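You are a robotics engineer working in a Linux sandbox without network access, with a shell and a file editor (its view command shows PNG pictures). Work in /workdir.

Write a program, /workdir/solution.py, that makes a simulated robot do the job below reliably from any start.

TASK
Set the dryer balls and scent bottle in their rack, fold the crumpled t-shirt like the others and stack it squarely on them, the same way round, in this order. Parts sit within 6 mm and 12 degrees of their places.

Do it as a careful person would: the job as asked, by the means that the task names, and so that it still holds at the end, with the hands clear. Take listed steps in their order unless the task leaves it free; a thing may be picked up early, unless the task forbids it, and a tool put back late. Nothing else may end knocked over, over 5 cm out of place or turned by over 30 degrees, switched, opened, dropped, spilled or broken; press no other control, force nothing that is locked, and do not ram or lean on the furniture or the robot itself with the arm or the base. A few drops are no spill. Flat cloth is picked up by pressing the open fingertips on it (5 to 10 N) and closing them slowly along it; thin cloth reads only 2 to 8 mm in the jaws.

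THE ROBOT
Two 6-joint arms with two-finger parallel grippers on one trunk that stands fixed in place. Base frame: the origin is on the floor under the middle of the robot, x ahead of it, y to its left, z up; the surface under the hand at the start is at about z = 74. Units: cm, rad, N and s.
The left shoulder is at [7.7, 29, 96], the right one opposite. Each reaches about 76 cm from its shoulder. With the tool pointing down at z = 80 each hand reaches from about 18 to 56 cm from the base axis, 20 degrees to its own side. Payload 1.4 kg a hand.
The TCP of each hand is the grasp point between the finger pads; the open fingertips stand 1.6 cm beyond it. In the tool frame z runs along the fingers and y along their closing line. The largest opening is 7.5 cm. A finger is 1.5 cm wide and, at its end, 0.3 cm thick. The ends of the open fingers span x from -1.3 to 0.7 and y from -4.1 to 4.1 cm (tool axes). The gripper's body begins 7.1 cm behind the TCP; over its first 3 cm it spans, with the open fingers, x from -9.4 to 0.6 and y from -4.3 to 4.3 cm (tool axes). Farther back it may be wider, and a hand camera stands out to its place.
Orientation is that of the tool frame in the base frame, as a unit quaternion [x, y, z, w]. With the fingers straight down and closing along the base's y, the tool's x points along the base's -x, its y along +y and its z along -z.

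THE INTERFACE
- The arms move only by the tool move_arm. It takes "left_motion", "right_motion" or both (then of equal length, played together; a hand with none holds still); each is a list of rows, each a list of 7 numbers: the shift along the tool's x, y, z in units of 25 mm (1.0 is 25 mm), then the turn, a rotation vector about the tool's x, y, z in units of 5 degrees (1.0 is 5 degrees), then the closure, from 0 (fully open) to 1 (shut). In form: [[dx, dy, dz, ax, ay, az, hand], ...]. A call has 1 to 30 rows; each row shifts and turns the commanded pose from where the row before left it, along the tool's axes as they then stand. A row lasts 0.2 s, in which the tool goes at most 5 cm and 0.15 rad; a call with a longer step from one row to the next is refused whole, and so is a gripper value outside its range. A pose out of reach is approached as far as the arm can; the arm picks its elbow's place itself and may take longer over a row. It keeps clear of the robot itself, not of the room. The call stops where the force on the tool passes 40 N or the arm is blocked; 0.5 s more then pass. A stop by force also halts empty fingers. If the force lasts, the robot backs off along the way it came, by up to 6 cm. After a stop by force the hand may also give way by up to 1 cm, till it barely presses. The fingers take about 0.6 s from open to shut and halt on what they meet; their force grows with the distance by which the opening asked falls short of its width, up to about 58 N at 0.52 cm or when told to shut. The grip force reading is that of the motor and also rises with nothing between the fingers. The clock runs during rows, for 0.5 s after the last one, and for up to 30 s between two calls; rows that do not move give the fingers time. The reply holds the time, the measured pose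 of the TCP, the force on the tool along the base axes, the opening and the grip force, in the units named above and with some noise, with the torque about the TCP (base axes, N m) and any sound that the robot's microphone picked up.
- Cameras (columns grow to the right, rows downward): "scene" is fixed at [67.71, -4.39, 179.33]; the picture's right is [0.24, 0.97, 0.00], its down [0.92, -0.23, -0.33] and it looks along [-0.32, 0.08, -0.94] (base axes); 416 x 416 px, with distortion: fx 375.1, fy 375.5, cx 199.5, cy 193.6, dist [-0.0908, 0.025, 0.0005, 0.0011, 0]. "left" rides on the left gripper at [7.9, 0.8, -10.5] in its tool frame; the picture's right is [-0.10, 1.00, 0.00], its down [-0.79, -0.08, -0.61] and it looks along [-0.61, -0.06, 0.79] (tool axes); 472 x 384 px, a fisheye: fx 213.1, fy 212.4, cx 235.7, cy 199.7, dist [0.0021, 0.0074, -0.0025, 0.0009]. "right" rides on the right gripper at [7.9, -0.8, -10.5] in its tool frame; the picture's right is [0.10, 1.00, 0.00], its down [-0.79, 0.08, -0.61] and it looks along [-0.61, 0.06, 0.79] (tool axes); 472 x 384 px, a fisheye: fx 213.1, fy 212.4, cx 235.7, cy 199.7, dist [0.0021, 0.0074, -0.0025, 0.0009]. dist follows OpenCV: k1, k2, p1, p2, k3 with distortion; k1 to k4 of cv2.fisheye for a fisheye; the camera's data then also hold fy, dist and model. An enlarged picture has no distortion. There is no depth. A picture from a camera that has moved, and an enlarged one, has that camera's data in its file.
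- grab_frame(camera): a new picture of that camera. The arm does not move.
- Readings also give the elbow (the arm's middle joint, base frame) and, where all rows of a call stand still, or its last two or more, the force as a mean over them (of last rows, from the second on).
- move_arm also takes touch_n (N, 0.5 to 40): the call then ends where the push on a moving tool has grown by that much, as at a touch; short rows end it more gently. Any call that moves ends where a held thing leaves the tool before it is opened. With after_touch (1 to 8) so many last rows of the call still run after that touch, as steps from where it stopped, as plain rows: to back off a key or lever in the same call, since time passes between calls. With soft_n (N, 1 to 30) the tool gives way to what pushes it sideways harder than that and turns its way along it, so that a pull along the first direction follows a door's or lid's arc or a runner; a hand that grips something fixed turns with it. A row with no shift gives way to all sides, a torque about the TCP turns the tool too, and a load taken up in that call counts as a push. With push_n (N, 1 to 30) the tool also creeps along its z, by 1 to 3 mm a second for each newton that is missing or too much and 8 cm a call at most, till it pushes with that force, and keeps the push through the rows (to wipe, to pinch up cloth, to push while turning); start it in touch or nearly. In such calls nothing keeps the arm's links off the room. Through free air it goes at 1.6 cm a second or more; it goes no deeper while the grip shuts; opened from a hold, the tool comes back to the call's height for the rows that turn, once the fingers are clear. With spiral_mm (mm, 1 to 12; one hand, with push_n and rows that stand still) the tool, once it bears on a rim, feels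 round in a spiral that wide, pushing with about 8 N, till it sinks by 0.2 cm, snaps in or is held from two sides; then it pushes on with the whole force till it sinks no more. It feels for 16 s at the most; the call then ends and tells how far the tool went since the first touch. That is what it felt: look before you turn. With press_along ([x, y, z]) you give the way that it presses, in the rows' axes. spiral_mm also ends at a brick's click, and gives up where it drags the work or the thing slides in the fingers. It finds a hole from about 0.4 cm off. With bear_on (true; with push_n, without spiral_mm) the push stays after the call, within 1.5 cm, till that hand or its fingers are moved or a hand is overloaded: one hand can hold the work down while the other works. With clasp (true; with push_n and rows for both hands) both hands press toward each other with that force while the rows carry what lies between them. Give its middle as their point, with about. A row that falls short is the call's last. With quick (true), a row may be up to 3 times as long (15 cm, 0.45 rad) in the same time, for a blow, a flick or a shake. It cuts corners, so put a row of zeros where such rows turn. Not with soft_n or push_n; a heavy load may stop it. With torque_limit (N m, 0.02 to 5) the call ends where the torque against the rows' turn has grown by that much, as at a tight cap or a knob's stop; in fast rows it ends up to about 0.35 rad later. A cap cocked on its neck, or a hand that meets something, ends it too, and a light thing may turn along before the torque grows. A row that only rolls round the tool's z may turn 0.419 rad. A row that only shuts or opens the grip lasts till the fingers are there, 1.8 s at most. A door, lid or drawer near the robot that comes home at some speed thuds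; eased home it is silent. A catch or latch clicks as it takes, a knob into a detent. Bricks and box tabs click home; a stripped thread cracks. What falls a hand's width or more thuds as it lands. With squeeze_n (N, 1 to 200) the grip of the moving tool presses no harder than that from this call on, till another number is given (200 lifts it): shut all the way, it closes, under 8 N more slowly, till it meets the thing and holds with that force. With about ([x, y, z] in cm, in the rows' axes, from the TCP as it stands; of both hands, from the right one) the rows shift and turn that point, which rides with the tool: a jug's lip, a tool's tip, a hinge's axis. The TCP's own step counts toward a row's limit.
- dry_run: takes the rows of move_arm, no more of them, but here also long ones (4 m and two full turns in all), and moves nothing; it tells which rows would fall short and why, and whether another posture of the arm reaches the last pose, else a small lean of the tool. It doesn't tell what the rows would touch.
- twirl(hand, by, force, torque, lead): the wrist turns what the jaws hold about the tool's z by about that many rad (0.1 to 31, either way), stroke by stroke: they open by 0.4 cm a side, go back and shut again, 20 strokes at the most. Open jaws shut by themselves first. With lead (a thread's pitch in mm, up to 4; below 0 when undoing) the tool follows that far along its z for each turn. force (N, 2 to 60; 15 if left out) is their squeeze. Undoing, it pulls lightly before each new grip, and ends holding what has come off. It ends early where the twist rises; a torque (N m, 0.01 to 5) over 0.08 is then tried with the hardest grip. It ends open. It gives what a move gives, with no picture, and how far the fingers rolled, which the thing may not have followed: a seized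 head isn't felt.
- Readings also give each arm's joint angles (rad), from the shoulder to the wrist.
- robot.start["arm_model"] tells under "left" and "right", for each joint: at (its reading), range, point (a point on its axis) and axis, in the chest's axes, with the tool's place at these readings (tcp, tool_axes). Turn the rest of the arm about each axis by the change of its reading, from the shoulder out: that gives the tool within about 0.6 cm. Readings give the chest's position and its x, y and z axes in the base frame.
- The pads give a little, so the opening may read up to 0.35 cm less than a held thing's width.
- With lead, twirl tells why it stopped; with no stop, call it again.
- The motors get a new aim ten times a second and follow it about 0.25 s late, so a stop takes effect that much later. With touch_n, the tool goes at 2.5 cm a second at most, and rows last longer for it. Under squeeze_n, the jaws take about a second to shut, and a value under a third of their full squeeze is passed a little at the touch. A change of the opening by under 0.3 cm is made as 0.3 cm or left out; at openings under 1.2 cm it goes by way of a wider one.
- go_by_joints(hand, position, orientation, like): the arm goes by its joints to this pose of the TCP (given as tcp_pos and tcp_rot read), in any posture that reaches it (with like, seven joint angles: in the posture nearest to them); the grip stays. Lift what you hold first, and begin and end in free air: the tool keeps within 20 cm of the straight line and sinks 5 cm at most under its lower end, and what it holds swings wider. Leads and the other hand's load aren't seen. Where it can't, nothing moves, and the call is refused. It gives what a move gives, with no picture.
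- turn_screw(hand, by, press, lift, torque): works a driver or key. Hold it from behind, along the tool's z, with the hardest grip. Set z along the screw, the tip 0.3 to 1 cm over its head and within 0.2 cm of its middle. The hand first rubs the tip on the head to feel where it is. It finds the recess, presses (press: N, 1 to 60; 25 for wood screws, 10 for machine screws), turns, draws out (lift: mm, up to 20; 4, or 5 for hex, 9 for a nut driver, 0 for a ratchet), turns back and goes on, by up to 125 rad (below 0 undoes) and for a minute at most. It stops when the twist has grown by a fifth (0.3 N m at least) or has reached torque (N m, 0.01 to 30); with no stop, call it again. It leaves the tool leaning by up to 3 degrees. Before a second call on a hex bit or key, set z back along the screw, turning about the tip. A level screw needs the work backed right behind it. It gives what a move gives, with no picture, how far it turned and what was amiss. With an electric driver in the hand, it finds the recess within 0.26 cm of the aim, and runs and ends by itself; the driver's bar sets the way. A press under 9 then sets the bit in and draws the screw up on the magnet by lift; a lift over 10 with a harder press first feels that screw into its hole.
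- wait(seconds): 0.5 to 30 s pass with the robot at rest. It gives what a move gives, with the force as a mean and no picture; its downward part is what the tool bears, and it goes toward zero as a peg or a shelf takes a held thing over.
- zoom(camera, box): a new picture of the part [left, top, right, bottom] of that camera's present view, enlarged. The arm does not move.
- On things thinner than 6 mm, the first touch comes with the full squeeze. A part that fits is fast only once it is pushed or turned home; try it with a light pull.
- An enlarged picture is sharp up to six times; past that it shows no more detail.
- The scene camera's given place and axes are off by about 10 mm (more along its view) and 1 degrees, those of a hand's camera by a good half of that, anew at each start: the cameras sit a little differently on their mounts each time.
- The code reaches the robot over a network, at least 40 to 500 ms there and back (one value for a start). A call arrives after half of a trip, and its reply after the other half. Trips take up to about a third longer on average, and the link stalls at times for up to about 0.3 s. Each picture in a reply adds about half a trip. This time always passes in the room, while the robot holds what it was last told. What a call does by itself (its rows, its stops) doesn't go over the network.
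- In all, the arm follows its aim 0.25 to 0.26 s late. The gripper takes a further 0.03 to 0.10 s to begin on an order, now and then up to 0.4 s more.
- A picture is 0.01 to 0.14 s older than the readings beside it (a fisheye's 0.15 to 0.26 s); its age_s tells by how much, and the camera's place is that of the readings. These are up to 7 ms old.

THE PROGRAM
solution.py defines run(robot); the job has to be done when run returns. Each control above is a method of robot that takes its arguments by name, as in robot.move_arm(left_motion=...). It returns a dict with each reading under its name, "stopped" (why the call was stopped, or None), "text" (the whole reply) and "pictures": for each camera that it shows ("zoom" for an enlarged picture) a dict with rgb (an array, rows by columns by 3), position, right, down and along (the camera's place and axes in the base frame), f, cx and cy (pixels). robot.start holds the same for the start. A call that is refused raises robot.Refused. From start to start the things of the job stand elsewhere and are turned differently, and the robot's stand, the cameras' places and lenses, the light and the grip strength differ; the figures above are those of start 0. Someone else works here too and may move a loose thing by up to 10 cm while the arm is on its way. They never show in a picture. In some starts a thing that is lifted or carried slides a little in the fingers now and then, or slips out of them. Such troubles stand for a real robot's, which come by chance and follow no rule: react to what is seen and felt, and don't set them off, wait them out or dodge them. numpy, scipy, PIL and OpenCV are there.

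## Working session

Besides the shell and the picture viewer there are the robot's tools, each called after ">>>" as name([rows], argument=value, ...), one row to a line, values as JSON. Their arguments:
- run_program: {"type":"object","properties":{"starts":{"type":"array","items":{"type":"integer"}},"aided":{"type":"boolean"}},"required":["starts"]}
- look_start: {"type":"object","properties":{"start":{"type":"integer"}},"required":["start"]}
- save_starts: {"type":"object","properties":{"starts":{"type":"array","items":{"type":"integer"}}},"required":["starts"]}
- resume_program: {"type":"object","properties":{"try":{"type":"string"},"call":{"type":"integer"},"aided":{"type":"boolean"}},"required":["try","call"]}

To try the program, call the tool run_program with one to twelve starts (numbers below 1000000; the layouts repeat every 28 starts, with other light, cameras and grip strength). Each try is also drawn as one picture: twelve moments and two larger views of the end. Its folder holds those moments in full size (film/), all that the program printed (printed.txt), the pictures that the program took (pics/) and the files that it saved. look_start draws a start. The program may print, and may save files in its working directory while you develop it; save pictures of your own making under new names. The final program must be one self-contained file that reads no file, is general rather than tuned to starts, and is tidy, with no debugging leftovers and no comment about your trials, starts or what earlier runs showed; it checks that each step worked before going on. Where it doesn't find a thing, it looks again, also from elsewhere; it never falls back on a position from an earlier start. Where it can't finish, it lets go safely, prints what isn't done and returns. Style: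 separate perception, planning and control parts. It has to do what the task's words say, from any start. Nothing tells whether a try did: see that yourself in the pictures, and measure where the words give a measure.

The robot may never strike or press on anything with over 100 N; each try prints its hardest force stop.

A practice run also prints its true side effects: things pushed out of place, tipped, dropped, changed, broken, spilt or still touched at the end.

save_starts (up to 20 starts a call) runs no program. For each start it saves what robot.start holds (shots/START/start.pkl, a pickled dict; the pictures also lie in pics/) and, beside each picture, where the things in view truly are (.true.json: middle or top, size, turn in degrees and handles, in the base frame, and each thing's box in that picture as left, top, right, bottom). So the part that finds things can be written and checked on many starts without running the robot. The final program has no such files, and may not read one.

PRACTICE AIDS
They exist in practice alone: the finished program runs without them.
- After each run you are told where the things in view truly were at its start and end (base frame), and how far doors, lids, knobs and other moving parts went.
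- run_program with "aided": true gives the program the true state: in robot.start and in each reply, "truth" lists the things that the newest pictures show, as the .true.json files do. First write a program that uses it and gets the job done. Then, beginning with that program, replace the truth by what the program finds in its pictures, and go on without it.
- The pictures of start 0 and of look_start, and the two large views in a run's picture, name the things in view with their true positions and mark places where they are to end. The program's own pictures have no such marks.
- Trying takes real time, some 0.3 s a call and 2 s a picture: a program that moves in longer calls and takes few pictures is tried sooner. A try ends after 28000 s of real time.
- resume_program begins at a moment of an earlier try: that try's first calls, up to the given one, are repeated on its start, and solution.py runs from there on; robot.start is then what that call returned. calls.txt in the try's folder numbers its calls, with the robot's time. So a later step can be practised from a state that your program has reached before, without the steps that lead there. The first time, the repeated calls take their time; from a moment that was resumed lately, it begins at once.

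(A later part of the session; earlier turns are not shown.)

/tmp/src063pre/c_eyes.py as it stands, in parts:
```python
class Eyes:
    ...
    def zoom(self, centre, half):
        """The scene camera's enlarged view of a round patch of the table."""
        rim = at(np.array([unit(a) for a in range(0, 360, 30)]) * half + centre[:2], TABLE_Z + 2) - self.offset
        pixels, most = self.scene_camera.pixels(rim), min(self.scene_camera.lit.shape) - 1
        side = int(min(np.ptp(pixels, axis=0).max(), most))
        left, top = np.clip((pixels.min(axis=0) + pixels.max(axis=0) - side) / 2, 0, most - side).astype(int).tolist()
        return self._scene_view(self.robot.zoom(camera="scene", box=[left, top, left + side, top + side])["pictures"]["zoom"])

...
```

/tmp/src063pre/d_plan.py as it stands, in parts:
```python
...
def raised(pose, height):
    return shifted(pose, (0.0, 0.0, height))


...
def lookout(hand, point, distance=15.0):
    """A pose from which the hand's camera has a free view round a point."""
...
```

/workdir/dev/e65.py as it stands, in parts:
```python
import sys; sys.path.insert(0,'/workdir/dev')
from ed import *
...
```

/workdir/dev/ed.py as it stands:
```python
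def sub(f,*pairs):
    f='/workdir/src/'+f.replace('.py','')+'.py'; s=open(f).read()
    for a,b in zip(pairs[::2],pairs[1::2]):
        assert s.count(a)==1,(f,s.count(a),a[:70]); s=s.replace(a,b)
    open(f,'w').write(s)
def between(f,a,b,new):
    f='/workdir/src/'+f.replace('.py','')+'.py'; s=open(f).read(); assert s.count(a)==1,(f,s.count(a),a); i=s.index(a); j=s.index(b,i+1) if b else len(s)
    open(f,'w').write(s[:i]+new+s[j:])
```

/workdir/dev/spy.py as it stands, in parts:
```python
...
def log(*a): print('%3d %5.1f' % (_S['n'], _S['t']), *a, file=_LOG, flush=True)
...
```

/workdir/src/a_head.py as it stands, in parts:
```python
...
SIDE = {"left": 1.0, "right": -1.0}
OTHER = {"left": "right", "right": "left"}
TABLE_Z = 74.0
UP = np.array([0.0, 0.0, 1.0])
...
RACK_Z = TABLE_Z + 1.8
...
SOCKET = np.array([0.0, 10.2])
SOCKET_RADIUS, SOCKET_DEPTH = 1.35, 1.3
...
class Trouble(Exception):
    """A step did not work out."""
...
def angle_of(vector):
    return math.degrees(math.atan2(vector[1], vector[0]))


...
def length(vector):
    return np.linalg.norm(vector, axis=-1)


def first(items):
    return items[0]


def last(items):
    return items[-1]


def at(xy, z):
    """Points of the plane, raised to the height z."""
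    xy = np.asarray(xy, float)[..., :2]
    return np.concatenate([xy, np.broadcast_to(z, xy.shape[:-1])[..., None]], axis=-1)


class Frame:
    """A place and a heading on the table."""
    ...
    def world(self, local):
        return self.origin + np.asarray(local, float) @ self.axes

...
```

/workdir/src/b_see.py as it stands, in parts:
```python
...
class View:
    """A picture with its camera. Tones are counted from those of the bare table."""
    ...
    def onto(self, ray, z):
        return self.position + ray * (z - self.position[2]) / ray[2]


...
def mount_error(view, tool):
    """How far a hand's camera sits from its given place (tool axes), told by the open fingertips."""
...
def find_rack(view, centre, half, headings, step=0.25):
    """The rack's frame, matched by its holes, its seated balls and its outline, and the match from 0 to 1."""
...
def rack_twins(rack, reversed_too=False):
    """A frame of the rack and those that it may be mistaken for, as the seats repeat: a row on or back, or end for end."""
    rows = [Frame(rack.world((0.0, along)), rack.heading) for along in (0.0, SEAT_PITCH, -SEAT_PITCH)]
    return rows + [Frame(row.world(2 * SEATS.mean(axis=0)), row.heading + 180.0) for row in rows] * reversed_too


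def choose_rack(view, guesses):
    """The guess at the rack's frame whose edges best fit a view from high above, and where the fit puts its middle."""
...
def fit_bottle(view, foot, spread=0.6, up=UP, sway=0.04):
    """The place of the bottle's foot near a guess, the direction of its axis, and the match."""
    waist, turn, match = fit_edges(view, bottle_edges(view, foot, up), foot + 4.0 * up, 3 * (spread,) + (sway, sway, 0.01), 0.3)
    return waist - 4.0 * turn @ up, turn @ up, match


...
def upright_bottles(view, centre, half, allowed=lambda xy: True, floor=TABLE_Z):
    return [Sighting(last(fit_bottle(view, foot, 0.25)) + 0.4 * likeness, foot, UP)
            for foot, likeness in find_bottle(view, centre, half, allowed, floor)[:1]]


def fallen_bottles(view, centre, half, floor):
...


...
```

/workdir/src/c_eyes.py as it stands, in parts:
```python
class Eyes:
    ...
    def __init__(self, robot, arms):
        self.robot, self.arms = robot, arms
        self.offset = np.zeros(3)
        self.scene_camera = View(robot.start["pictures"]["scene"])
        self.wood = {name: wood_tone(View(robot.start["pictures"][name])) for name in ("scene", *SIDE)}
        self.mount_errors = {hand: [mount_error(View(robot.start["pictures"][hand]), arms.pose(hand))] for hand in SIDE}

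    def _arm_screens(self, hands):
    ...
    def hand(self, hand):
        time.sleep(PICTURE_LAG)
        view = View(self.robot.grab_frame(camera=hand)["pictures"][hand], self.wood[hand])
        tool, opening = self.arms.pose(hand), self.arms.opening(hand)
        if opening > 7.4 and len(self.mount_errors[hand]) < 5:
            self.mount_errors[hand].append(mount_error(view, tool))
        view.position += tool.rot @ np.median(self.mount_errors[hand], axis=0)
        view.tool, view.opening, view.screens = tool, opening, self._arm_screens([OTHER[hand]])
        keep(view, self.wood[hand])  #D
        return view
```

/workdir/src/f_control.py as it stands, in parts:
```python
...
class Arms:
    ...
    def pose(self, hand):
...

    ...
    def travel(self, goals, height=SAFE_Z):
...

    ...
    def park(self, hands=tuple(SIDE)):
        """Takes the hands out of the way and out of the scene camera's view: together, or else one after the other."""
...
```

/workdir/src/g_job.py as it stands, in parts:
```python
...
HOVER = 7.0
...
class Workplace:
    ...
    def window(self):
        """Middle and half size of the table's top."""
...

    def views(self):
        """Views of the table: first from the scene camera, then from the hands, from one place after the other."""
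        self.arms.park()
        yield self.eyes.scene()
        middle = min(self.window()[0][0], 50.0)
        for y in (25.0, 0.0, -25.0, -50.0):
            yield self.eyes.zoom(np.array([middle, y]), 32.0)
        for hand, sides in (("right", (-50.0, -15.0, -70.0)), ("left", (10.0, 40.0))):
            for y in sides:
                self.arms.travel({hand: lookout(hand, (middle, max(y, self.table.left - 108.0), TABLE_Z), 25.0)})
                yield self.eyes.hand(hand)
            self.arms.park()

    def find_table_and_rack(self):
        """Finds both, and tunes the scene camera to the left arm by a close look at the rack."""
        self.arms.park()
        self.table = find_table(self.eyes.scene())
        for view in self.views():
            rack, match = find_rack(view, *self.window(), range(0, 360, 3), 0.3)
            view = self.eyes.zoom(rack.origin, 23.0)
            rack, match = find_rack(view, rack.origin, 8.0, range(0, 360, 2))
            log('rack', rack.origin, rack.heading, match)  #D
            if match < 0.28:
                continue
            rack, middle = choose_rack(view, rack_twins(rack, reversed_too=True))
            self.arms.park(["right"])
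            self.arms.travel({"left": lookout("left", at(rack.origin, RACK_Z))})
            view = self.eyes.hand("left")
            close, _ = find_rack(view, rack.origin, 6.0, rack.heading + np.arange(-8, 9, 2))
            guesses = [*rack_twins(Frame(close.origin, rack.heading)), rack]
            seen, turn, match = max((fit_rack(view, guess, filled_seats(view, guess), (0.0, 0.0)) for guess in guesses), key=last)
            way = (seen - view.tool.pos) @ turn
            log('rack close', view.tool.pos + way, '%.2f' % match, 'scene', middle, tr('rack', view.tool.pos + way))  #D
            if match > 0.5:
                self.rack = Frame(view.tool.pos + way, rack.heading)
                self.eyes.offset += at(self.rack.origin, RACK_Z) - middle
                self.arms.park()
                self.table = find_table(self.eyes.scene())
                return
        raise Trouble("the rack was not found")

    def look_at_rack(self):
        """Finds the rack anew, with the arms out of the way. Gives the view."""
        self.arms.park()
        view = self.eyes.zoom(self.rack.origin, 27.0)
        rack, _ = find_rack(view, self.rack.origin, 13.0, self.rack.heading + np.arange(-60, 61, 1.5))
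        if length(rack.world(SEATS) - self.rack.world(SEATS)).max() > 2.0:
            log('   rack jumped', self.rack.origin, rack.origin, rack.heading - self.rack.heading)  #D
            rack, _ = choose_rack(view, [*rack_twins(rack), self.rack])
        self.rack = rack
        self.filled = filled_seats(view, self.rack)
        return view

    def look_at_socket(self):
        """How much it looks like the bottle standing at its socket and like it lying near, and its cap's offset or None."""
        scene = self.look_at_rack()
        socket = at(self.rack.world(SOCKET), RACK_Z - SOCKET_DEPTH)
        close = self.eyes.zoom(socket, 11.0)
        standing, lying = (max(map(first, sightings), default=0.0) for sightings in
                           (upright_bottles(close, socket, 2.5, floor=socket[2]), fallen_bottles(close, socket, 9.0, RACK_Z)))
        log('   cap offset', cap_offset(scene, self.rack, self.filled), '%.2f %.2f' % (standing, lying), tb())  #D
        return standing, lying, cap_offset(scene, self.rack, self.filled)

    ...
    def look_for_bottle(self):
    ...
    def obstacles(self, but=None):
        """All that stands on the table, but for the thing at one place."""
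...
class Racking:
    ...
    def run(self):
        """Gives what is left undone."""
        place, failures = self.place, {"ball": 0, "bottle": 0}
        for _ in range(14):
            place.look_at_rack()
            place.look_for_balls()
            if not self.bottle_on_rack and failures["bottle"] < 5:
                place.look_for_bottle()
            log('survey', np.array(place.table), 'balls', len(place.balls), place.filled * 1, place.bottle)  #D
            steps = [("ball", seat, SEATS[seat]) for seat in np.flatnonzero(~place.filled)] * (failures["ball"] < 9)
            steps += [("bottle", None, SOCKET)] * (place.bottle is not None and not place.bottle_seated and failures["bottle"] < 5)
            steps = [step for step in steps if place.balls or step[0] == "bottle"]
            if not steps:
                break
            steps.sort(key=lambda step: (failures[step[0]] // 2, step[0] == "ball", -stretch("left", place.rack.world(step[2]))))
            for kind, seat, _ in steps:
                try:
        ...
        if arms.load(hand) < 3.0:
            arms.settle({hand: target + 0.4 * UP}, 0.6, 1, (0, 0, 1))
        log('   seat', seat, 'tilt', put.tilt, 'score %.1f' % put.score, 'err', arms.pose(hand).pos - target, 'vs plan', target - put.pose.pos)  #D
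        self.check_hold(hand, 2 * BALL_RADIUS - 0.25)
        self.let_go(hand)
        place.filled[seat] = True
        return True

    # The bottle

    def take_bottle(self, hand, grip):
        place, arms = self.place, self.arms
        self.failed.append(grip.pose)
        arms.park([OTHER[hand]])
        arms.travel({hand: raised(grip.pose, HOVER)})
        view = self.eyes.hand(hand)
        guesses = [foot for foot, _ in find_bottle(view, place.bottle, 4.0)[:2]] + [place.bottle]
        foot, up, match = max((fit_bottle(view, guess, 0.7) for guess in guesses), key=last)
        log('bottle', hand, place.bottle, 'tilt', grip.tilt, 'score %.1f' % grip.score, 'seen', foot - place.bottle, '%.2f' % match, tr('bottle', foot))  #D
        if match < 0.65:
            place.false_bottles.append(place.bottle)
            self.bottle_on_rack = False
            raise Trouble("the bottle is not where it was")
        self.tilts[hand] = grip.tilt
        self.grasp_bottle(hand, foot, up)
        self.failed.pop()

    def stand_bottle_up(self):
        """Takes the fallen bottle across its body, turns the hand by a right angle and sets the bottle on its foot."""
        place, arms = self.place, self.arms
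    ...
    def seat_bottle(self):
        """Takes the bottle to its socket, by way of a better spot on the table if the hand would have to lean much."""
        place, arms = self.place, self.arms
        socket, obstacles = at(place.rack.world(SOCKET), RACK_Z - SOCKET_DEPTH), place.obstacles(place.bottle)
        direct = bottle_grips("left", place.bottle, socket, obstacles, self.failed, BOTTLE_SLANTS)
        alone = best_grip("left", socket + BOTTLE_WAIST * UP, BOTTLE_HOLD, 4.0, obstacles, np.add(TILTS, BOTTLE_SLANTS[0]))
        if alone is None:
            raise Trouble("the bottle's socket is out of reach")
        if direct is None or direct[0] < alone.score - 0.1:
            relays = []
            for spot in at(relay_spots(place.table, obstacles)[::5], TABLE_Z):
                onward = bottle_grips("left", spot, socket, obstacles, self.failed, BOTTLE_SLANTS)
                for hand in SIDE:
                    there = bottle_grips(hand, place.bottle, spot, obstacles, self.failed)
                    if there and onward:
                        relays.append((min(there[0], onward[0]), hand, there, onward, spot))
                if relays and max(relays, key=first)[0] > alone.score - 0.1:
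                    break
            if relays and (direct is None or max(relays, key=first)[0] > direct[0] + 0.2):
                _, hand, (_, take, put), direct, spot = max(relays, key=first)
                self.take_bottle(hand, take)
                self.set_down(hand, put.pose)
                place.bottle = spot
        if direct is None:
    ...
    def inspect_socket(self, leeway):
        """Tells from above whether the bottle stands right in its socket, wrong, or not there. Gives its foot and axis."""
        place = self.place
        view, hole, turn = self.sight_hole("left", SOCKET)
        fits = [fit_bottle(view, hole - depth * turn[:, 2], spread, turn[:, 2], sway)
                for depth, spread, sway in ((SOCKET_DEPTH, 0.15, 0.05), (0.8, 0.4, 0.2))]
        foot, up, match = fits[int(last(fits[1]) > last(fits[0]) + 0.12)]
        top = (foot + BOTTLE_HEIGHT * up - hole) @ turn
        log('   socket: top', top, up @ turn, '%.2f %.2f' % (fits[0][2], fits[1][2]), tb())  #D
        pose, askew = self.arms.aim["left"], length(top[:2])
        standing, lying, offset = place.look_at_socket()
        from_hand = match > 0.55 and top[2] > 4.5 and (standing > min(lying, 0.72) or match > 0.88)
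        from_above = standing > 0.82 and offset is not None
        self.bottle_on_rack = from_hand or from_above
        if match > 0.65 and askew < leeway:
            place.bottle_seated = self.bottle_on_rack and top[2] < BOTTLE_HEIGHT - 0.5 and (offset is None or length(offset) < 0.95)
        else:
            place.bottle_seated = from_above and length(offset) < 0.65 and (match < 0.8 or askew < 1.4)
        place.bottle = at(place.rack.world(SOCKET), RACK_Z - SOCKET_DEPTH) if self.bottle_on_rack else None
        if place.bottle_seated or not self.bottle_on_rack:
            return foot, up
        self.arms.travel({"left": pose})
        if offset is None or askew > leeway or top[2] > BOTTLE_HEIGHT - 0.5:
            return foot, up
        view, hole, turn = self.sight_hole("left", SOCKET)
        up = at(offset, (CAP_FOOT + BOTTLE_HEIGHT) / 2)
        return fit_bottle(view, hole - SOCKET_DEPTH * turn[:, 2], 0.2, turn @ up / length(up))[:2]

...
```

```bash
cd /workdir; sed -n 290,362p src/g_job.py
```

```text
        """The hand's view, where it shows a hole of the rack, and the turn that levels it. Follows a rack that has moved."""
        for last_look in (False, True):
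            view = self.eyes.hand(hand)
            free = view.screens
            view.screens = free + [(view.tool.pos, view.opening / 2 + 0.6)]
            hole, turn, match = fit_rack(view, self.place.rack, self.place.filled, spot)
            view.screens = free
            if match < .6: log('   rack match %.2f' % match)  #D
            if match > (0.4 if last_look else 0.5):
                return view, hole, turn
            if not last_look:
                pose, before = self.arms.aim[hand], self.place.rack.world(spot)
                self.place.look_at_rack()
                self.arms.travel({hand: shifted(raised(pose, 1.5), at(self.place.rack.world(spot) - before, 0.0))})
        raise Trouble("the rack is not seen from the hand")

    # The balls

    def choose_ball(self):
        """The hand and the ball that are easiest, the left hand being the one that reaches the rack."""
        options = []
        for hand, (index, ball) in itertools.product(SIDE, enumerate(self.place.balls)):
            grip = best_grip(hand, at(ball, BALL_Z), BALL_HOLD, FULL_OPENING, self.place.obstacles(ball), failed=self.failed)
            if grip:
                doubt = sum(length(ball - other) < 2.0 for other in self.place.false_balls) + (not on_table(self.place.table, ball))
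                options.append((grip.score - 0.55 * (hand == "right") - doubt, hand, index, grip))
        if not options:
            raise Trouble("no ball is in reach")
        return max(options, key=first)[1:]

    def take_ball(self, hand, index, grip, hold=BALL_HOLD, opening=FULL_OPENING):
        place, arms = self.place, self.arms
        expected, leeway = place.balls.pop(index), 3.3 + 1.2 * min(len(self.failed), 2)
        self.failed.append(grip.pose)
        arms.park([OTHER[hand]])
        arms.travel({hand: raised(grip.pose, HOVER)})
        view = self.eyes.hand(hand)
        near = [ball for ball in find_balls(view, place.table, expected, 7.0) if length(ball - expected) < leeway]
        centre, match = fit_ball(view, at(min(near, key=lambda ball: length(ball - expected), default=expected), BALL_Z))
        log('ball', hand, expected, 'tilt', grip.tilt, 'score %.1f' % grip.score, 'seen', centre - at(expected, BALL_Z), '%.2f' % match, len(near), tr('dryer', centre))  #D
        seated = (length(place.rack.world(SEATS[place.filled]) - centre[:2]) < 2.2).any()
        if match < (0.28 if near else 0.6) or length(centre[:2] - expected) > leeway or seated:
            place.false_balls += [expected] * int(not near or seated)
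            raise Trouble("the ball is not where it was")
        self.residuals.append(centre[:2] - expected)
        target = centre - arms.pose(hand).rot @ hold
        arms.plan_opening([hand], opening)
        arms.shift({hand: target + 4.0 * UP - arms.pose(hand).pos})
        arms.settle({hand: target + 4.0 * UP}, 0.4, 2, (1, 1, 0))
        centre, match = fit_ball(self.eyes.hand(hand), centre)
        if match < .7 or length(centre - arms.pose(hand).rot @ BALL_HOLD - target) > .8: log('   again', centre - arms.pose(hand).rot @ BALL_HOLD - target, '%.2f' % match)  #D
        if match < 0.25:
            raise Trouble("the ball has gone")
        target = centre - arms.pose(hand).rot @ hold
        arms.settle({hand: target}, 0.45, 1, (1, 1, 0))
        arms.shift({hand: target - arms.pose(hand).pos}, 2.0)
        arms.settle({hand: target}, 0.6, 2, (0, 0, 1))
        arms.shut([hand], BALL_FORCE)
        self.check_hold(hand, 2 * BALL_RADIUS - 0.25)
        self.failed.pop()

    def draw_out(self, hand, index, grip):
        """Slides a ball away from the shirt. Were it lifted there, cloth caught with it would come along."""
        place, self.drawn = self.place, self.drawn + 1
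        way = way_out(hand, grip.pose, place.table, place.obstacles(place.balls[index]))
        self.take_ball(hand, index, grip, SHALLOW_BALL_HOLD, 6.8)
        log('   draw out', way, self.arms.opening(hand))  #D
        self.arms.shift({hand: way}, 1.5)
        self.arms.shift({hand: -0.6 * UP}, 1.0)
        self.let_go(hand)

    def seat_ball(self, seat):
        """Gives whether a ball went into the seat; if not, one was moved to make it easier."""
```

```bash
cd /workdir; cat src/b_see.py
```

```text
# ----------------------------------------------------------------------------------------------
# Perception
# ----------------------------------------------------------------------------------------------

FINGER_APEX = np.array([0.6, 3.94, 1.6])
LEVEL_AXES = np.array([(0.0, 1.0, 0.0), (-0.835, 0.0, -0.55), (-0.55, 0.0, 0.835)])
LEVEL_F = 400.0
PICTURE_LAG = 0.45


def ramp(values, zero, one):
    return np.clip((values - zero) / (one - zero), 0.0, 1.0)


def peak_index(values):
    return np.unravel_index(values.argmax(), values.shape)


def tones(rgb):
    """Log brightness, warmth (red over blue) and greenness (green over red)."""
    logs = np.log(rgb.astype(np.float32) + 4)
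    return np.stack([logs.mean(axis=-1), logs[..., 0] - logs[..., 2], logs[..., 1] - logs[..., 0]], axis=-1)


class View:
    """A picture with its camera. Tones are counted from those of the bare table."""

    def __init__(self, picture, wood=(0.0, 0.0, 0.0)):
        self.tone = tones(np.asarray(picture["rgb"])) - np.float32(wood)
        self.position = np.array(picture["position"], float)
        self.axes = np.array([picture["right"], picture["down"], picture["along"]], float)
        self.focal = np.array([picture["f"], picture.get("fy", picture["f"])], float)
        self.centre = np.array([picture["cx"], picture["cy"]], float)
        self.dist, self.fisheye = picture.get("dist"), picture.get("model") == "fisheye"
        self.lit = (np.asarray(picture["rgb"]).max(axis=-1) > 6) | (not self.fisheye)
        self.tool, self.opening, self.screens = None, 0.0, []

    def pixels(self, points):
        x, y, z = np.moveaxis((np.asarray(points, float) - self.position) @ self.axes.T, -1, 0)
        k = self.dist
        if self.fisheye:
            r = np.maximum(np.hypot(x, y), 1e-9)
            t = np.arctan2(r, z)
            scale = t * np.polyval([k[3], k[2], k[1], k[0], 1.0], t * t) / r
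            x, y = x * scale, y * scale
        else:
            x, y = x / np.maximum(z, 1e-3), y / np.maximum(z, 1e-3)
            if k is not None:
                r2 = x * x + y * y
                gain = np.polyval([k[4], k[1], k[0], 1.0], r2)
                x, y = (x * gain + 2 * k[2] * x * y + k[3] * (r2 + 2 * x * x),
                        y * gain + k[2] * (r2 + 2 * y * y) + 2 * k[3] * x * y)
        return np.stack([x, y], axis=-1) * self.focal + self.centre

    def tone_at(self, points):
        """The tones at a 2-D array of points."""
        uv = self.pixels(points).astype(np.float32)
        return cv2.remap(self.tone, uv, None, cv2.INTER_LINEAR, borderMode=cv2.BORDER_REPLICATE)

    def sees(self, points):
        """Whether each point is in plain view."""
        uv = np.round(np.clip(self.pixels(points), -1, self.lit.shape[::-1])).astype(int)
        seen = np.pad(self.lit, (0, 1))[uv[..., 1], uv[..., 0]]
        rays = points - self.position
        reach = length(rays)
        if self.fisheye:
            seen &= rays @ self.axes[2] > 0.48 * reach
        if self.tool is not None:
            seen &= ~self._behind_own_hand(rays)
        for centre, radius in self.screens:
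            along = rays @ (centre - self.position) / reach
            seen &= (length(centre - self.position) ** 2 - along ** 2 > radius ** 2) | (along < 0) | (along > reach)
        return seen

    def _behind_own_hand(self, rays):
        def levelled(tool_rays):
            x, y, z = np.moveaxis(tool_rays @ LEVEL_AXES.T, -1, 0)
            return LEVEL_F * x / np.maximum(z, 1e-3), LEVEL_F * y / np.maximum(z, 1e-3)

        u, v = levelled(rays @ self.tool.rot)
        camera = (self.position - self.tool.pos) @ self.tool.rot
        hidden = np.zeros(u.shape, bool)
        for side in (-1, 1):
            apex = np.array([FINGER_APEX[0], side * (FINGER_APEX[1] - 3.75 + self.opening / 2), FINGER_APEX[2]])
            apex_u, apex_v = levelled(apex - camera)
            out, down = side * (u - apex_u), v - apex_v
            hidden |= (down > 170) | ((down > -8) & (out > -13) & (out < 12 + np.maximum(0.7 * down, 1.3 * down - 35)))
        return hidden

    def miss(self, points, centre):
        """By how much the lines of sight to the points miss a centre."""
        rays = points - self.position
        return length(np.cross(rays, centre - self.position)) / length(rays)

    def onto(self, ray, z):
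        return self.position + ray * (z - self.position[2]) / ray[2]


class Plan:
    """The view from straight above of a level plane; the arrays are indexed by x, then y."""

    def __init__(self, view, centre, half, z, step):
        count = np.ceil(np.broadcast_to(half, 2) / step).astype(int)
        self.step, self.origin = step, np.asarray(centre, float)[:2] - count * step
        self.xy = self.place(np.moveaxis(np.indices(2 * count + 1), 0, -1))
        self.seen = view.sees(at(self.xy, z))
        self.light, self.warm, self.green = np.moveaxis(view.tone_at(at(self.xy, z)), -1, 0)

    def place(self, index):
        return self.origin + np.asarray(index) * self.step

    def read(self, values, xy):
        """Values of an array of this plan at any places."""
        index = np.moveaxis((np.asarray(xy) - self.origin) / self.step, -1, 0)
        flat = ndimage.map_coordinates(np.float32(values), index.reshape(2, -1), order=1, mode="nearest")
        return flat.reshape(index.shape[1:])

    def ring_mean(self, values, inner, outer, known=None):
        """The mean of the known values in a ring round each cell, and the known share of that ring."""
        reach = int(outer / self.step) + 1
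        radius = self.step * np.hypot(*np.mgrid[-reach:reach + 1, -reach:reach + 1])
        kernel = ramp(radius, outer + self.step / 2, outer - self.step / 2)
        if inner > 0:
            kernel *= ramp(radius, inner - self.step / 2, inner + self.step / 2)
        kernel = np.float32(kernel / kernel.sum())
        known = np.float32(self.seen if known is None else known)
        share = cv2.filter2D(known, -1, kernel, borderType=cv2.BORDER_CONSTANT)
        total = cv2.filter2D(np.float32(values) * known, -1, kernel, borderType=cv2.BORDER_CONSTANT)
        return total / np.maximum(share, 1e-3), share

    def peaks(self, values, least, apart):
        """The places of the local maxima, the highest first."""
        found, values = [], values.copy()
        while values.max() > least:
            found.append(self.place(peak_index(values)))
            values[length(self.xy - found[-1]) < apart] = least
        return found

    def teal(self):
        return ramp(self.green, 0.24, 0.48)

    def yellow(self):
        return ramp(self.warm, 0.3, 0.6) * ramp(self.light, -0.8, -0.55) * ramp(self.green, -0.1, 0.0)

    def neutral(self):
        return ramp(self.warm, -0.08, -0.24) * ramp(self.green, 0.42, 0.28)

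    def white(self):
        return self.neutral() * ramp(self.light, -0.45, -0.05)

    def wooden(self):
        return ramp(np.abs(self.warm), 0.3, 0.15) * ramp(np.abs(self.green), 0.2, 0.1) * ramp(self.light, -0.6, -0.35)


def wood_tone(view):
    """The tones of the bare table, which fills most of the stretch ahead of the robot."""
    plan = Plan(view, (50.0, np.clip(view.position[1], -20, 15)), (17.0, 28.0), TABLE_Z, 1.0)
    tone = np.stack([plan.light, plan.warm, plan.green], axis=-1)[plan.seen & (plan.green < 0.15)]
    return np.median(tone[tone[:, 1] > np.percentile(tone[:, 1], 25)], axis=0)


def mount_error(view, tool):
    """How far a hand's camera sits from its given place (tool axes), told by the open fingertips."""
    across, down = np.meshgrid(np.arange(-200, 200) / LEVEL_F, np.arange(-100, 220) / LEVEL_F)
    rays = np.stack([across, down, np.ones_like(down)], axis=-1) @ LEVEL_AXES
    tone = cv2.GaussianBlur(view.tone_at(view.position + rays @ tool.rot.T), (0, 0), 1)
    band = tone[200:260].reshape(-1, 3)
    tone -= np.median(band[band[:, 0] < np.percentile(band[:, 0], 25)], axis=0)
    background = np.maximum(ramp(tone[..., 0], 0.35, 0.75), ramp(length(tone[..., 1:]), 0.09, 0.32))
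    wedge = np.zeros((141, 141), np.uint8)
    cv2.fillPoly(wedge, [np.array([(-2, 0), (-5, 18), (-4, 60), (-1, 90), (60, 82), (33, 52), (3, 0)]) + 70], 1)
    inside = np.float32(wedge - cv2.erode(wedge, np.ones((9, 9), np.uint8)))
    outside = np.float32(cv2.dilate(wedge, np.ones((9, 9), np.uint8)) - wedge)
    inside[112:], outside[112:] = 0, 0
    kernel = outside / outside.sum() - inside / inside.sum()
    one = cv2.filter2D(np.float32(background), -1, kernel[:, ::-1].copy())[30:170, :160]
    two = cv2.filter2D(np.float32(background), -1, kernel)[30:170, 240:]
    rows = np.arange(140)
    score = one.max(axis=1)[:, None] + two.max(axis=1) - 0.002 * (rows[:, None] - rows) ** 2
    i, j = peak_index(score)
    a, b = rays[30 + i, one[i].argmax()], rays[30 + j, 240 + two[j].argmax()]
    camera = FINGER_APEX * (1, 0, 1) - (a + b) * FINGER_APEX[1] / (b[1] - a[1])
    return camera - (view.position - tool.pos) @ tool.rot


Table = namedtuple("Table", "near far right left")


def find_table(view):
    """The table's edges; one that is out of view is put where the view ends."""
    plan = Plan(view, (52.0, -12.0), (45.0, 80.0), TABLE_Z, 0.25)
    top = np.maximum(plan.wooden(), np.maximum(plan.teal() * (plan.xy[..., 1] < 20), plan.yellow()))

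    def span(profile, places):
        gain = np.concatenate([[0.0], np.cumsum(profile - 0.5)])
        end = np.argmax(gain - np.minimum.accumulate(gain))
        return places[np.argmin(gain[:end + 1])], places[end - 1]

    def share(axis, wanted):
        known = plan.seen & wanted
        return (top * known).sum(axis=axis) / np.maximum(known.sum(axis=axis), 1)

    near, far = span(share(1, np.abs(plan.xy[..., 1] + 5) < 28), plan.xy[:, 0, 0])
    right, left = span(share(0, np.abs(plan.xy[..., 0] - (near + far) / 2) < 26), plan.xy[0, :, 1])
    return Table(*map(float, (near, far, right, left)))


def on_table(table, xy, margin=0.0):
    x, y = np.moveaxis(np.asarray(xy)[..., :2], -1, 0)
    return (x > table.near + margin) & (x < table.far - margin) & (y < table.left - max(margin, 0.0))


def outline_ball(view, guess):
    """Fits a ball's outline near a guess. Gives the ray to its middle, its distance and the share of good outline."""
    distance = length(guess - view.position)
    ray = (guess - view.position) / distance
    across = np.cross(ray, view.axes[1])
    across /= length(across)
    axes = np.array([across, np.cross(ray, across)])
    expected = math.tan(math.asin(min(0.9, BALL_RADIUS / distance)))
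    spokes = np.array([unit(a) for a in range(0, 360, 8)])
    radii = expected * np.linspace(0.5, 1.5, 51)
    points = view.position + distance * (ray + radii[:, None, None] * (spokes @ axes))
    tone, seen = ndimage.gaussian_filter1d(view.tone_at(points), 1.3, axis=0, order=1), view.sees(points)
    edge = np.maximum(tone[..., 1], 0) + np.maximum(-0.5 * tone[..., 0], 0) + np.maximum(tone[..., 2], 0)
    edge *= ndimage.minimum_filter1d(seen, 5, axis=0)
    usable = edge.max(axis=0) > 0.012
    if usable.sum() < 12:
        return ray, distance, 0.0
    rim = (radii[edge.argmax(axis=0), None] * spokes)[usable] / expected
    fit = least_squares(lambda c: np.append(length(rim - c[:2]) - c[2], 0.3 * (c[2] - 1)), (0.0, 0.0, 1.0),
                        loss="cauchy", f_scale=0.03)
    ray = ray + expected * fit.x[:2] @ axes
    good = (np.abs(fit.fun[:-1]) < 0.07).sum() / len(spokes) * (abs(fit.x[2] - 1) < 0.22)
    return ray / length(ray), BALL_RADIUS / math.sin(math.atan(expected * fit.x[2])), good


def find_balls(view, table, centre, half):
    """The places of the balls within a window."""
    plan = Plan(view, centre, np.add(half, 4.5), BALL_Z, 0.3)
    white = plan.white()
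    core, share = plan.ring_mean(white, 0.0, 2.0)
    score = (core - 0.8 * plan.ring_mean(white, 3.4, 4.2)[0]) * (share > 0.6) * on_table(table, plan.xy, -2.0)
    balls = []
    for xy in plan.peaks(score * (np.abs(plan.xy - centre[:2]) < half).all(axis=-1), 0.3, 4.0):
        ray, _, good = outline_ball(view, at(xy, BALL_Z))
        place = view.onto(ray, BALL_Z)[:2]
        if good > 0.5 and all(length(place - other) > 3.5 for other in balls):
            balls.append(place)
    return balls


def hole_map(plan, radius):
    """How much each cell looks like the middle of a hole of this radius, from 0 to 1, told by the hole's dark rim."""
    covered = np.maximum(plan.white() * (plan.light > -0.1), plan.teal()) > 0.3
    known = plan.seen & ~ndimage.binary_dilation(covered, iterations=2)
    light, width = cv2.GaussianBlur(plan.light, (0, 0), 0.5), int(1.2 / plan.step) * 2 + 1
    lines = np.tanh((ndimage.grey_closing(light, size=(width, width)) - light) / 0.15)
    rim, share = plan.ring_mean(lines, radius - 0.55, radius + 0.05, known)
    outside, other = plan.ring_mean(lines, radius + 0.3, radius + 0.8, known)
    return np.clip(1.6 * (rim - outside), 0.0, 1.0) * ramp(np.minimum(share, other), 0.2, 0.7)


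def border(size, count):
    """Points spread evenly along the sides of a rectangle round the origin."""
    steps = np.linspace(-0.8, 0.8, count)
    return np.array([p for s in steps for p in ((s, 1), (s, -1), (1, s), (-1, s))]) * np.array(size) / 2


def find_rack(view, centre, half, headings, step=0.25):
    """The rack's frame, matched by its holes, its seated balls and its outline, and the match from 0 to 1."""
    plan = Plan(view, centre, np.add(half, 17.0), RACK_Z, step)
    raised = Plan(view, centre, np.add(half, 17.0), SEATED_BALL_Z, step)
    white = raised.white()
    filled = np.maximum(raised.ring_mean(white, 0.0, 2.5)[0] - raised.ring_mean(white, 2.9, 3.6)[0], 0)
    seat, socket = (cv2.GaussianBlur(np.float32(values), (0, 0), 0.3 / step) / 9 for values in (
        np.maximum(hole_map(plan, SEAT_RADIUS), 0.6 * filled), hole_map(plan, SOCKET_RADIUS)))
    telling = plan.seen & (plan.white() < 0.5) & (plan.light > -0.9)
    shade = np.float32(np.where(telling, ramp(plan.light, -0.05, -0.22), 0.5))
    terms = [(seat, spot) for spot in SEATS] + [(socket, SOCKET)]
    for margin, values in ((-1.6, 0.012 * shade), (3.6, -0.012 * shade)):
        terms += [(values, spot) for spot in border(np.add(RACK_SIZE, margin), 5)]
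    rim = int(17.0 / step)
    size, fits = np.array(seat.shape) - 2 * rim, []
    for heading in headings:
        shifts = rim + np.round(Frame((0, 0), heading).world([spot for _, spot in terms]) / step).astype(int)
        total = sum(values[i:i + size[0], j:j + size[1]] for (values, _), (i, j) in zip(terms, shifts))
        fits.append((float(total.max()), Frame(plan.place(np.add(peak_index(total), rim)), heading)))
    return max(fits, key=first)[::-1]


DARKER, WHITER, GREYER, UNLIKE = (7.0, 0.0, 0.0), (-1.5, 5.0, 0.0), (2.0, 3.0, 5.0), (0.0, 0.0, 0.0)


def edge(points, tangents, outward, cue):
    """Rows of point, tangent, outward direction and cue: how the inside differs in tone from the outside."""
    return np.stack(np.broadcast_arrays(*map(np.float64, (points, tangents, outward, cue))), axis=1)


def circle_edge(centre, radius, angles, cue, axes=np.eye(3)):
    spokes, tangents = (np.array([unit(a + turn) for a in angles]) @ axes[:2] for turn in (0, 90))
    return edge(centre + radius * spokes, tangents, spokes, cue)


def ball_edge(view, centre):
    axes = np.linalg.svd([centre - view.position])[2][1:]
    radius = BALL_RADIUS / math.sqrt(1 - (BALL_RADIUS / length(centre - view.position)) ** 2)
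    return circle_edge(centre, radius, range(0, 360, 15), WHITER, axes)


def rack_edges(view, rack, filled):
    """The edges of the rack, with balls in the filled seats."""
    edges = [circle_edge(at(rack.world(SOCKET), RACK_Z), SOCKET_RADIUS, range(0, 360, 20), DARKER)]
    for place, full in zip(rack.world(SEATS), filled):
        edges.append(ball_edge(view, at(place, SEATED_BALL_Z)) if full else
                     circle_edge(at(place, RACK_Z), SEAT_RADIUS, range(0, 360, 24), DARKER))
    rim = border(RACK_SIZE, 7)
    outward = np.trunc(rim / RACK_SIZE * 2.01) @ rack.axes
    edges.append(edge(at(rack.world(rim), RACK_Z), at(outward[:, ::-1] * (1, -1), 0), at(outward, 0), UNLIKE))
    edges = np.concatenate(edges)
    for centre in at(rack.world(SEATS[filled]), SEATED_BALL_Z):
        edges = edges[view.miss(edges[:, 0], centre) > BALL_RADIUS - 0.05]
    return edges


def bottle_edges(view, foot, up=UP):
    """The outline of a bottle whose axis runs along up."""
    side = np.cross(up, foot - view.position)
    axes = np.array([np.cross(side, up), side]) / length(side)
    edges = [circle_edge(foot + BOTTLE_HEIGHT * up, CAP_RADIUS, range(-90, 91, 15), GREYER, axes),
             circle_edge(foot + CAP_FOOT * up, CAP_RADIUS, range(130, 231, 25), UNLIKE, axes),
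             circle_edge(foot, BOTTLE_RADIUS, range(120, 241, 15), UNLIKE, axes)]
    for side in (axes[1], -axes[1]):
        edges.append(edge(foot + CAP_RADIUS * side + np.outer((5.0, 5.5, 6.0), up), up, side, GREYER))
        edges.append(edge(foot + BOTTLE_RADIUS * side + np.outer(np.linspace(0.3, 3.5, 7), up), up, side, UNLIKE))
    return np.concatenate(edges)


def fit_edges(view, edges, pivot, spread, widest=0.6):
    """Fits a model's edges to the picture, by a shift and a turn (rad) about the pivot of the given spread.

    Gives where the pivot truly is, the turn as a matrix, and the match from 0 to 1."""
    points, tangents, outward, cues = np.moveaxis(edges, 1, 0)
    normals = np.cross(tangents, points - view.position)
    normals *= (np.sign((normals * outward).sum(axis=1)) / length(normals))[:, None]
    random = np.random.default_rng(0)
    best, scatter = np.zeros(6), np.diag(np.square(spread))
    for count, gap in zip((2500, 2000) + 6 * (700,), np.geomspace(widest, 0.14, 8)):
        seen = view.sees(pivot + best[:3] + (points - pivot) @ turn_about(best[3:]).T)
        if seen.sum() < 8:
            return pivot, np.eye(3), 0.0
        tries = random.multivariate_normal(best, scatter, count)
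        turns = Rotation.from_rotvec(tries[:, 3:]).as_matrix().transpose(0, 2, 1)
        inner, outer = (view.tone_at(pivot + tries[:, None, :3] + (points + side * normals - pivot)[seen] @ turns)
                        for side in (-gap, gap))
        contrast = np.where(cues[seen].any(axis=1), ((outer - inner) * cues[seen]).sum(axis=2),
                            3.0 * length(outer - inner))
        before_cloth = 4.0 * np.minimum(outer[..., 2] - inner[..., 2], 2 * (outer[..., 2] - 0.3)) * (inner[..., 2] < 0.3)
        match = np.tanh(np.where(before_cloth > 0, np.maximum(before_cloth, contrast), contrast)).mean(axis=1)
        order = np.argsort(0.006 * ((tries / spread) ** 2).sum(axis=1) - match)
        elite = tries[order[:30]]
        best, scatter = elite[:10].mean(axis=0), 1.6 * np.cov(elite.T)
    return pivot + best[:3], turn_about(best[3:]), float(match[order[0]])


def filled_seats(view, rack):
    """For each seat: whether a ball sits in it."""
    plan = Plan(view, rack.origin, 16.0, SEATED_BALL_Z, 0.3)
    seats = at(rack.world(SEATS), SEATED_BALL_Z)
    filled = plan.read(plan.ring_mean(plan.white(), 0.0, 1.6)[0], seats[:, :2]) > 0.6
    for index in np.flatnonzero(filled):
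        ray, _, good = outline_ball(view, seats[index])
        filled[index] = good < 0.4 or length(view.onto(ray, SEATED_BALL_Z) - seats[index]) < 1.2
    return filled


def rack_twins(rack, reversed_too=False):
    """A frame of the rack and those that it may be mistaken for, as the seats repeat: a row on or back, or end for end."""
    rows = [Frame(rack.world((0.0, along)), rack.heading) for along in (0.0, SEAT_PITCH, -SEAT_PITCH)]
    return rows + [Frame(row.world(2 * SEATS.mean(axis=0)), row.heading + 180.0) for row in rows] * reversed_too


def choose_rack(view, guesses):
    """The guess at the rack's frame whose edges best fit a view from high above, and where the fit puts its middle."""
    fits = [fit_edges(view, rack_edges(view, guess, filled_seats(view, guess)), at(guess.origin, RACK_Z),
                      (0.8, 0.8, 2.0, 0.01, 0.01, 0.03), 0.3) for guess in guesses]
    log('   rack twins', ['%.2f' % last(fit) for fit in fits])  #D
    best = np.argmax([last(fit) for fit in fits])
    middle, turn, _ = fits[best]
    return Frame(guesses[best].origin, guesses[best].heading + angle_of(turn[:, 0])), middle


def cap_map(plan):
    """How much each cell looks like the middle of the bottle's cap."""
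    grey = plan.neutral() * ramp(plan.light, 0.25, -0.05)
    cap, share = plan.ring_mean(grey, 0.0, CAP_RADIUS)
    return np.maximum(cap - plan.ring_mean(grey, CAP_RADIUS + 0.1, CAP_RADIUS + 1.0)[0], 0.0) * (share > 0.7)


def cap_offset(view, rack, filled):
    """How far the cap of the bottle in the rack lies beside the socket's axis, seen from high above, or None."""
    hole = fit_edges(view, rack_edges(view, rack, filled), at(rack.world(SOCKET), RACK_Z),
                     (0.8, 0.8, 0.3, 0.003, 0.003, 0.03), 0.3)[0]
    plan = Plan(view, hole, 4.0, hole[2] - SOCKET_DEPTH + (CAP_FOOT + BOTTLE_HEIGHT) / 2, 0.1)
    caps = plan.peaks(cap_map(plan) * (length(plan.xy - hole[:2]) < 3.0), 0.25, 3.0)
    return caps[0] - hole[:2] if caps else None


def glassy(plan):
    """How much each cell looks like a part of the bottle rather than like the wood round it."""
    around = cv2.medianBlur(np.uint8(np.clip(plan.light * 60 + 150, 0, 255)), int(4.5 / plan.step) * 2 + 1)
    return np.maximum.reduce([ramp((around - 150.0) / 60 - plan.light, 0.08, 0.3), plan.neutral(),
                              ramp(plan.green, -0.05, -0.14)]) * (1 - plan.teal())


def bottle_map(view, centre, half, floor, step):
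    """A plan, and how much each of its cells looks like the place of an upright bottle standing at floor."""
    top = Plan(view, centre, half, floor + BOTTLE_HEIGHT, step)
    body = 0.0
    for height in (0.6, 4.0):
        plan = Plan(view, centre, half, floor + height, step)
        odd = glassy(plan)
        body += plan.ring_mean(odd, 0.0, BOTTLE_RADIUS)[0]
        body -= plan.ring_mean(odd, BOTTLE_RADIUS + 0.1, BOTTLE_RADIUS + 1.0)[0]
    return top, np.sqrt(cap_map(top) * np.maximum(body / 2, 0))


def find_fallen_bottle(view, centre, half, floor=TABLE_Z):
    """The likely places of a lying bottle, the best first, each as its foot, its axis and the match from 0 to 1."""
    plan = Plan(view, centre, half, floor + BOTTLE_RADIUS, 0.25)
    odd, grey = glassy(plan) * plan.seen, plan.neutral() * ramp(plan.light, 0.25, -0.05)
    cells, maps = plan.step * np.moveaxis(np.mgrid[-16:17, -16:17], 0, -1), []
    for heading in range(0, 360, 10):
        ahead, across = np.moveaxis(Frame(-BOTTLE_HEIGHT / 2 * unit(heading), heading).local(cells), -1, 0)

        def mean(values, start, end, inner, outer):
            kernel = np.float32((start < ahead) & (ahead < end) & (inner <= np.abs(across)) & (np.abs(across) < outer))
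            return cv2.filter2D(np.float32(values), -1, kernel / kernel.sum())

        body = mean(odd, 0.2, 4.2, 0.0, 1.0) - mean(odd, 0.2, 6.2, 1.5, 2.3)
        cap = mean(grey, 4.9, 6.2, 0.0, 0.7) - np.maximum(mean(grey, 4.9, 7.0, 1.2, 1.9), mean(plan.neutral(), 0.0, 0.7, 0.0, 1.0))
        maps.append(np.sqrt(np.maximum(body, 0) * np.maximum(cap, 0)))
    found = []
    for middle in plan.peaks(np.max(maps, axis=0), 0.25, 3.0)[:5]:
        matches = [plan.read(values, middle) for values in maps]
        axis = at(unit(10 * np.argmax(matches)), 0.0)
        found.append((at(middle, floor + BOTTLE_RADIUS) - BOTTLE_HEIGHT / 2 * axis, axis, float(max(matches))))
    return found


def find_bottle(view, centre, half, allowed=lambda xy: True, floor=TABLE_Z):
    """The likely places of the upright bottle's foot, the best first, each with its match from 0 to 1."""
    plan, likeness = bottle_map(view, centre, half, floor, 0.15 if np.max(half) < 15 else 0.25)
    places = plan.peaks(likeness * allowed(plan.xy), 0.15, 3.0)[:6]
    return [(at(place, floor), float(plan.read(likeness, place))) for place in places]


def fit_bottle(view, foot, spread=0.6, up=UP, sway=0.04):
    """The place of the bottle's foot near a guess, the direction of its axis, and the match."""
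    waist, turn, match = fit_edges(view, bottle_edges(view, foot, up), foot + 4.0 * up, 3 * (spread,) + (sway, sway, 0.01), 0.3)
    return waist - 4.0 * turn @ up, turn @ up, match


Sighting = namedtuple("Sighting", "score foot up")


def upright_bottles(view, centre, half, allowed=lambda xy: True, floor=TABLE_Z):
    return [Sighting(last(fit_bottle(view, foot, 0.25)) + 0.4 * likeness, foot, UP)
            for foot, likeness in find_bottle(view, centre, half, allowed, floor)[:1]]


def fallen_bottles(view, centre, half, floor):
    return [Sighting(last(fit_bottle(view, foot, 0.5, axis, 0.15)) + 0.4 * likeness - 0.03, foot, axis)
            for foot, axis, likeness in find_fallen_bottle(view, centre, half, floor)[:2]]


def fit_ball(view, centre):
    """The place of a ball's middle near a guess, and the match."""
    place, _, match = fit_edges(view, ball_edge(view, centre), centre, (0.9, 0.9, 0.9, 0.001, 0.001, 0.001))
    return place, match


def fit_rack(view, rack, filled, spot):
    """Where the view shows a spot on the rack's top, the turn that levels the view, and the match."""
    return fit_edges(view, rack_edges(view, rack, filled), at(rack.world(spot), RACK_Z), (1.2, 1.2, 0.9, 0.06, 0.06, 0.06))
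```

```bash
cd /workdir; cp -r src /tmp/src071pre; sed -n 275,290p src/g_job.py; cat > /tmp/e1.py <<'EOF'
import sys
sys.path.insert(0,'/workdir/dev')
from ed import *
sub('b_see',
'''    """The guess at the rack's frame whose edges best fit a view from high above, and where the fit puts its middle."""''',
'''    """Fits guesses at the rack's frame to a view from high above. Gives the best: its frame, its middle, its match."""''',
'''    middle, turn, _ = fits[best]
    return Frame(guesses[best].origin, guesses[best].heading + angle_of(turn[:, 0])), middle
''',
'''    middle, turn, match = fits[best]
    return Frame(view.onto(middle - view.position, RACK_Z), guesses[best].heading + angle_of(turn[:, 0])), middle, match
''',
'''    return caps[0] - hole[:2] if caps else None
''',
'''    if not caps:
        return None
    offset, slope = caps[0] - hole[:2], (hole - view.position)[:2] / (view.position - hole)[2]
    return offset - slope * np.clip(offset @ slope / (slope @ slope), -0.8, 0.8)  # its height is known only roughly
''')
sub('g_job',
'''            for y in sides:
                self.arms.travel({hand: lookout(hand, (middle, max(y, self.table.left - 108.0), TABLE_Z), 25.0)})
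                yield self.eyes.hand(hand)
''',
'''            for y in sides:
                self.arms.park([OTHER[hand]])
                try:
                    self.arms.travel({hand: lookout(hand, (middle, max(y, self.table.left - 108.0), TABLE_Z), 25.0)})
                except Trouble:
                    continue
                yield self.eyes.hand(hand)
''',
'''            rack, match = find_rack(view, *self.window(), range(0, 360, 3), 0.3)
            view = self.eyes.zoom(rack.origin, 23.0)
            rack, match = find_rack(view, rack.origin, 8.0, range(0, 360, 2))
            log('rack', rack.origin, rack.heading, match)  #D
            if match < 0.28:
                continue
            rack, middle = choose_rack(view, rack_twins(rack, reversed_too=True))
            self.arms.park(["right"])
''',
'''            rack, _ = find_rack(view, *self.window(), range(0, 360, 3), 0.3)
            self.arms.park()
            view = self.eyes.zoom(rack.origin, 23.0)
            rack, _ = find_rack(view, rack.origin, 8.0, range(0, 360, 2))
            log('rack', rack.origin, rack.heading, _)  #D
            rack, middle, match = choose_rack(view, rack_twins(rack, reversed_too=True))
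            if match < 0.45:
                continue
''',
'''            rack, _ = choose_rack(view, [*rack_twins(rack), self.rack])
''',
'''            rack = first(choose_rack(view, [*rack_twins(rack), self.rack]))
''',
'''        socket = at(self.rack.world(SOCKET), RACK_Z - SOCKET_DEPTH)
        close = self.eyes.zoom(socket, 11.0)
        standing, lying = (max(map(first, sightings), default=0.0) for sightings in
                           (upright_bottles(close, socket, 2.5, floor=socket[2]), fallen_bottles(close, socket, 9.0, RACK_Z)))
''',
'''        socket = self.socket()
        close = self.eyes.zoom(socket, 11.0)
        outline = last(fit_bottle(close, socket, 0.25)) + 0.1
        standing = max([outline, *map(first, upright_bottles(close, socket, 2.5, floor=socket[2]))])
        lying = max([0.0, *map(first, fallen_bottles(close, socket, 9.0, RACK_Z))])
''',
'''    def look_at_socket(self):''',
'''    def socket(self):
        """The place of the seated bottle's foot."""
        return at(self.rack.world(SOCKET), RACK_Z - SOCKET_DEPTH)

    def look_at_socket(self):''',
'''                place.look_for_bottle()
            log('survey\'''',
'''                self.locate_bottle()
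            log('survey\'''',
'''    # The bottle

''',
'''    # The bottle

    def locate_bottle(self):
        """Finds the bottle. Once it has been handled, it may stand at its socket."""
        place = self.place
        if place.bottle_handled:
            standing, lying, _ = place.look_at_socket()
            self.bottle_on_rack = standing > max(lying, 0.72)
        if self.bottle_on_rack:
            place.bottle, place.bottle_axis = place.socket(), UP
        else:
            place.look_for_bottle()

''',
'''        socket, obstacles = at(place.rack.world(SOCKET), RACK_Z - SOCKET_DEPTH), place.obstacles(place.bottle)
''',
'''        socket, obstacles = place.socket(), place.obstacles(place.bottle)
''',
'''            raise Trouble("the bottle's socket is out of reach")
''',
'''            raise Trouble("the bottle's socket is out of reach")
        if self.bottle_on_rack:
            arms.travel({"left": raised(alone.pose, HOVER)})
            self.inspect_socket(1.0)
            if place.bottle_seated:
                return
            if not self.bottle_on_rack:
                raise Trouble("the bottle is not at its socket")
''',
'''        place.bottle = at(place.rack.world(SOCKET), RACK_Z - SOCKET_DEPTH) if self.bottle_on_rack else None
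''',
'''        place.bottle = place.socket() if self.bottle_on_rack else None
''')
sub('c_eyes',
'''        self.mount_errors = {hand: [mount_error(View(robot.start["pictures"][hand]), arms.pose(hand))] for hand in SIDE}
''',
'''        self.mount_errors = {hand: [] for hand in SIDE}
        for hand in SIDE:
            self._gauge_mount(hand, View(robot.start["pictures"][hand]))

    def _gauge_mount(self, hand, view):
        """Takes one more measure of where a hand's camera sits, unless it is beyond belief."""
        error = mount_error(view, self.arms.pose(hand))
        if length(error) < 2.6:
            self.mount_errors[hand].append(error)
''',
'''        if opening > 7.4 and len(self.mount_errors[hand]) < 5:
            self.mount_errors[hand].append(mount_error(view, tool))
        view.position += tool.rot @ np.median(self.mount_errors[hand], axis=0)
''',
'''        if opening > 7.4 and len(self.mount_errors[hand]) < 7:
            self._gauge_mount(hand, view)
        view.position += tool.rot @ np.median(self.mount_errors[hand] or [np.zeros(3)], axis=0)
''')
EOF
python /tmp/e1.py; grep -n "choose_rack" -r src dev/*.py | head -20
```

```text
        self.arms.settle({hand: pose.pos + (0, 0, 3.0)}, 0.6, 1)
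        self.arms.shift({hand: (0, 0, -3.4 if self.arms.opening(hand) > 3.5 else -4.6)}, 1.0)
        self.let_go(hand)

    def let_go(self, hand):
        self.arms.set_opening([hand], self.arms.opening(hand) + 0.7)
        self.arms.set_opening([hand], min(self.arms.opening(hand) + 1.2, 6.4))
        self.arms.shift({hand: (0, 0, HOVER)})
        self.arms.closure[hand] = 0.0

    def check_hold(self, hand, width):
        if abs(self.arms.opening(hand) - width) > 0.6:
            raise Trouble(f"nothing is held: the {hand} hand reads {self.arms.opening(hand)} cm")

    def sight_hole(self, hand, spot):
        """The hand's view, where it shows a hole of the rack, and the turn that levels it. Follows a rack that has moved."""
src/g_job.py:52:            rack, middle, match = choose_rack(view, rack_twins(rack, reversed_too=True))
src/g_job.py:77:            rack = first(choose_rack(view, [*rack_twins(rack), self.rack]))
src/b_see.py:383:def choose_rack(view, guesses):
```

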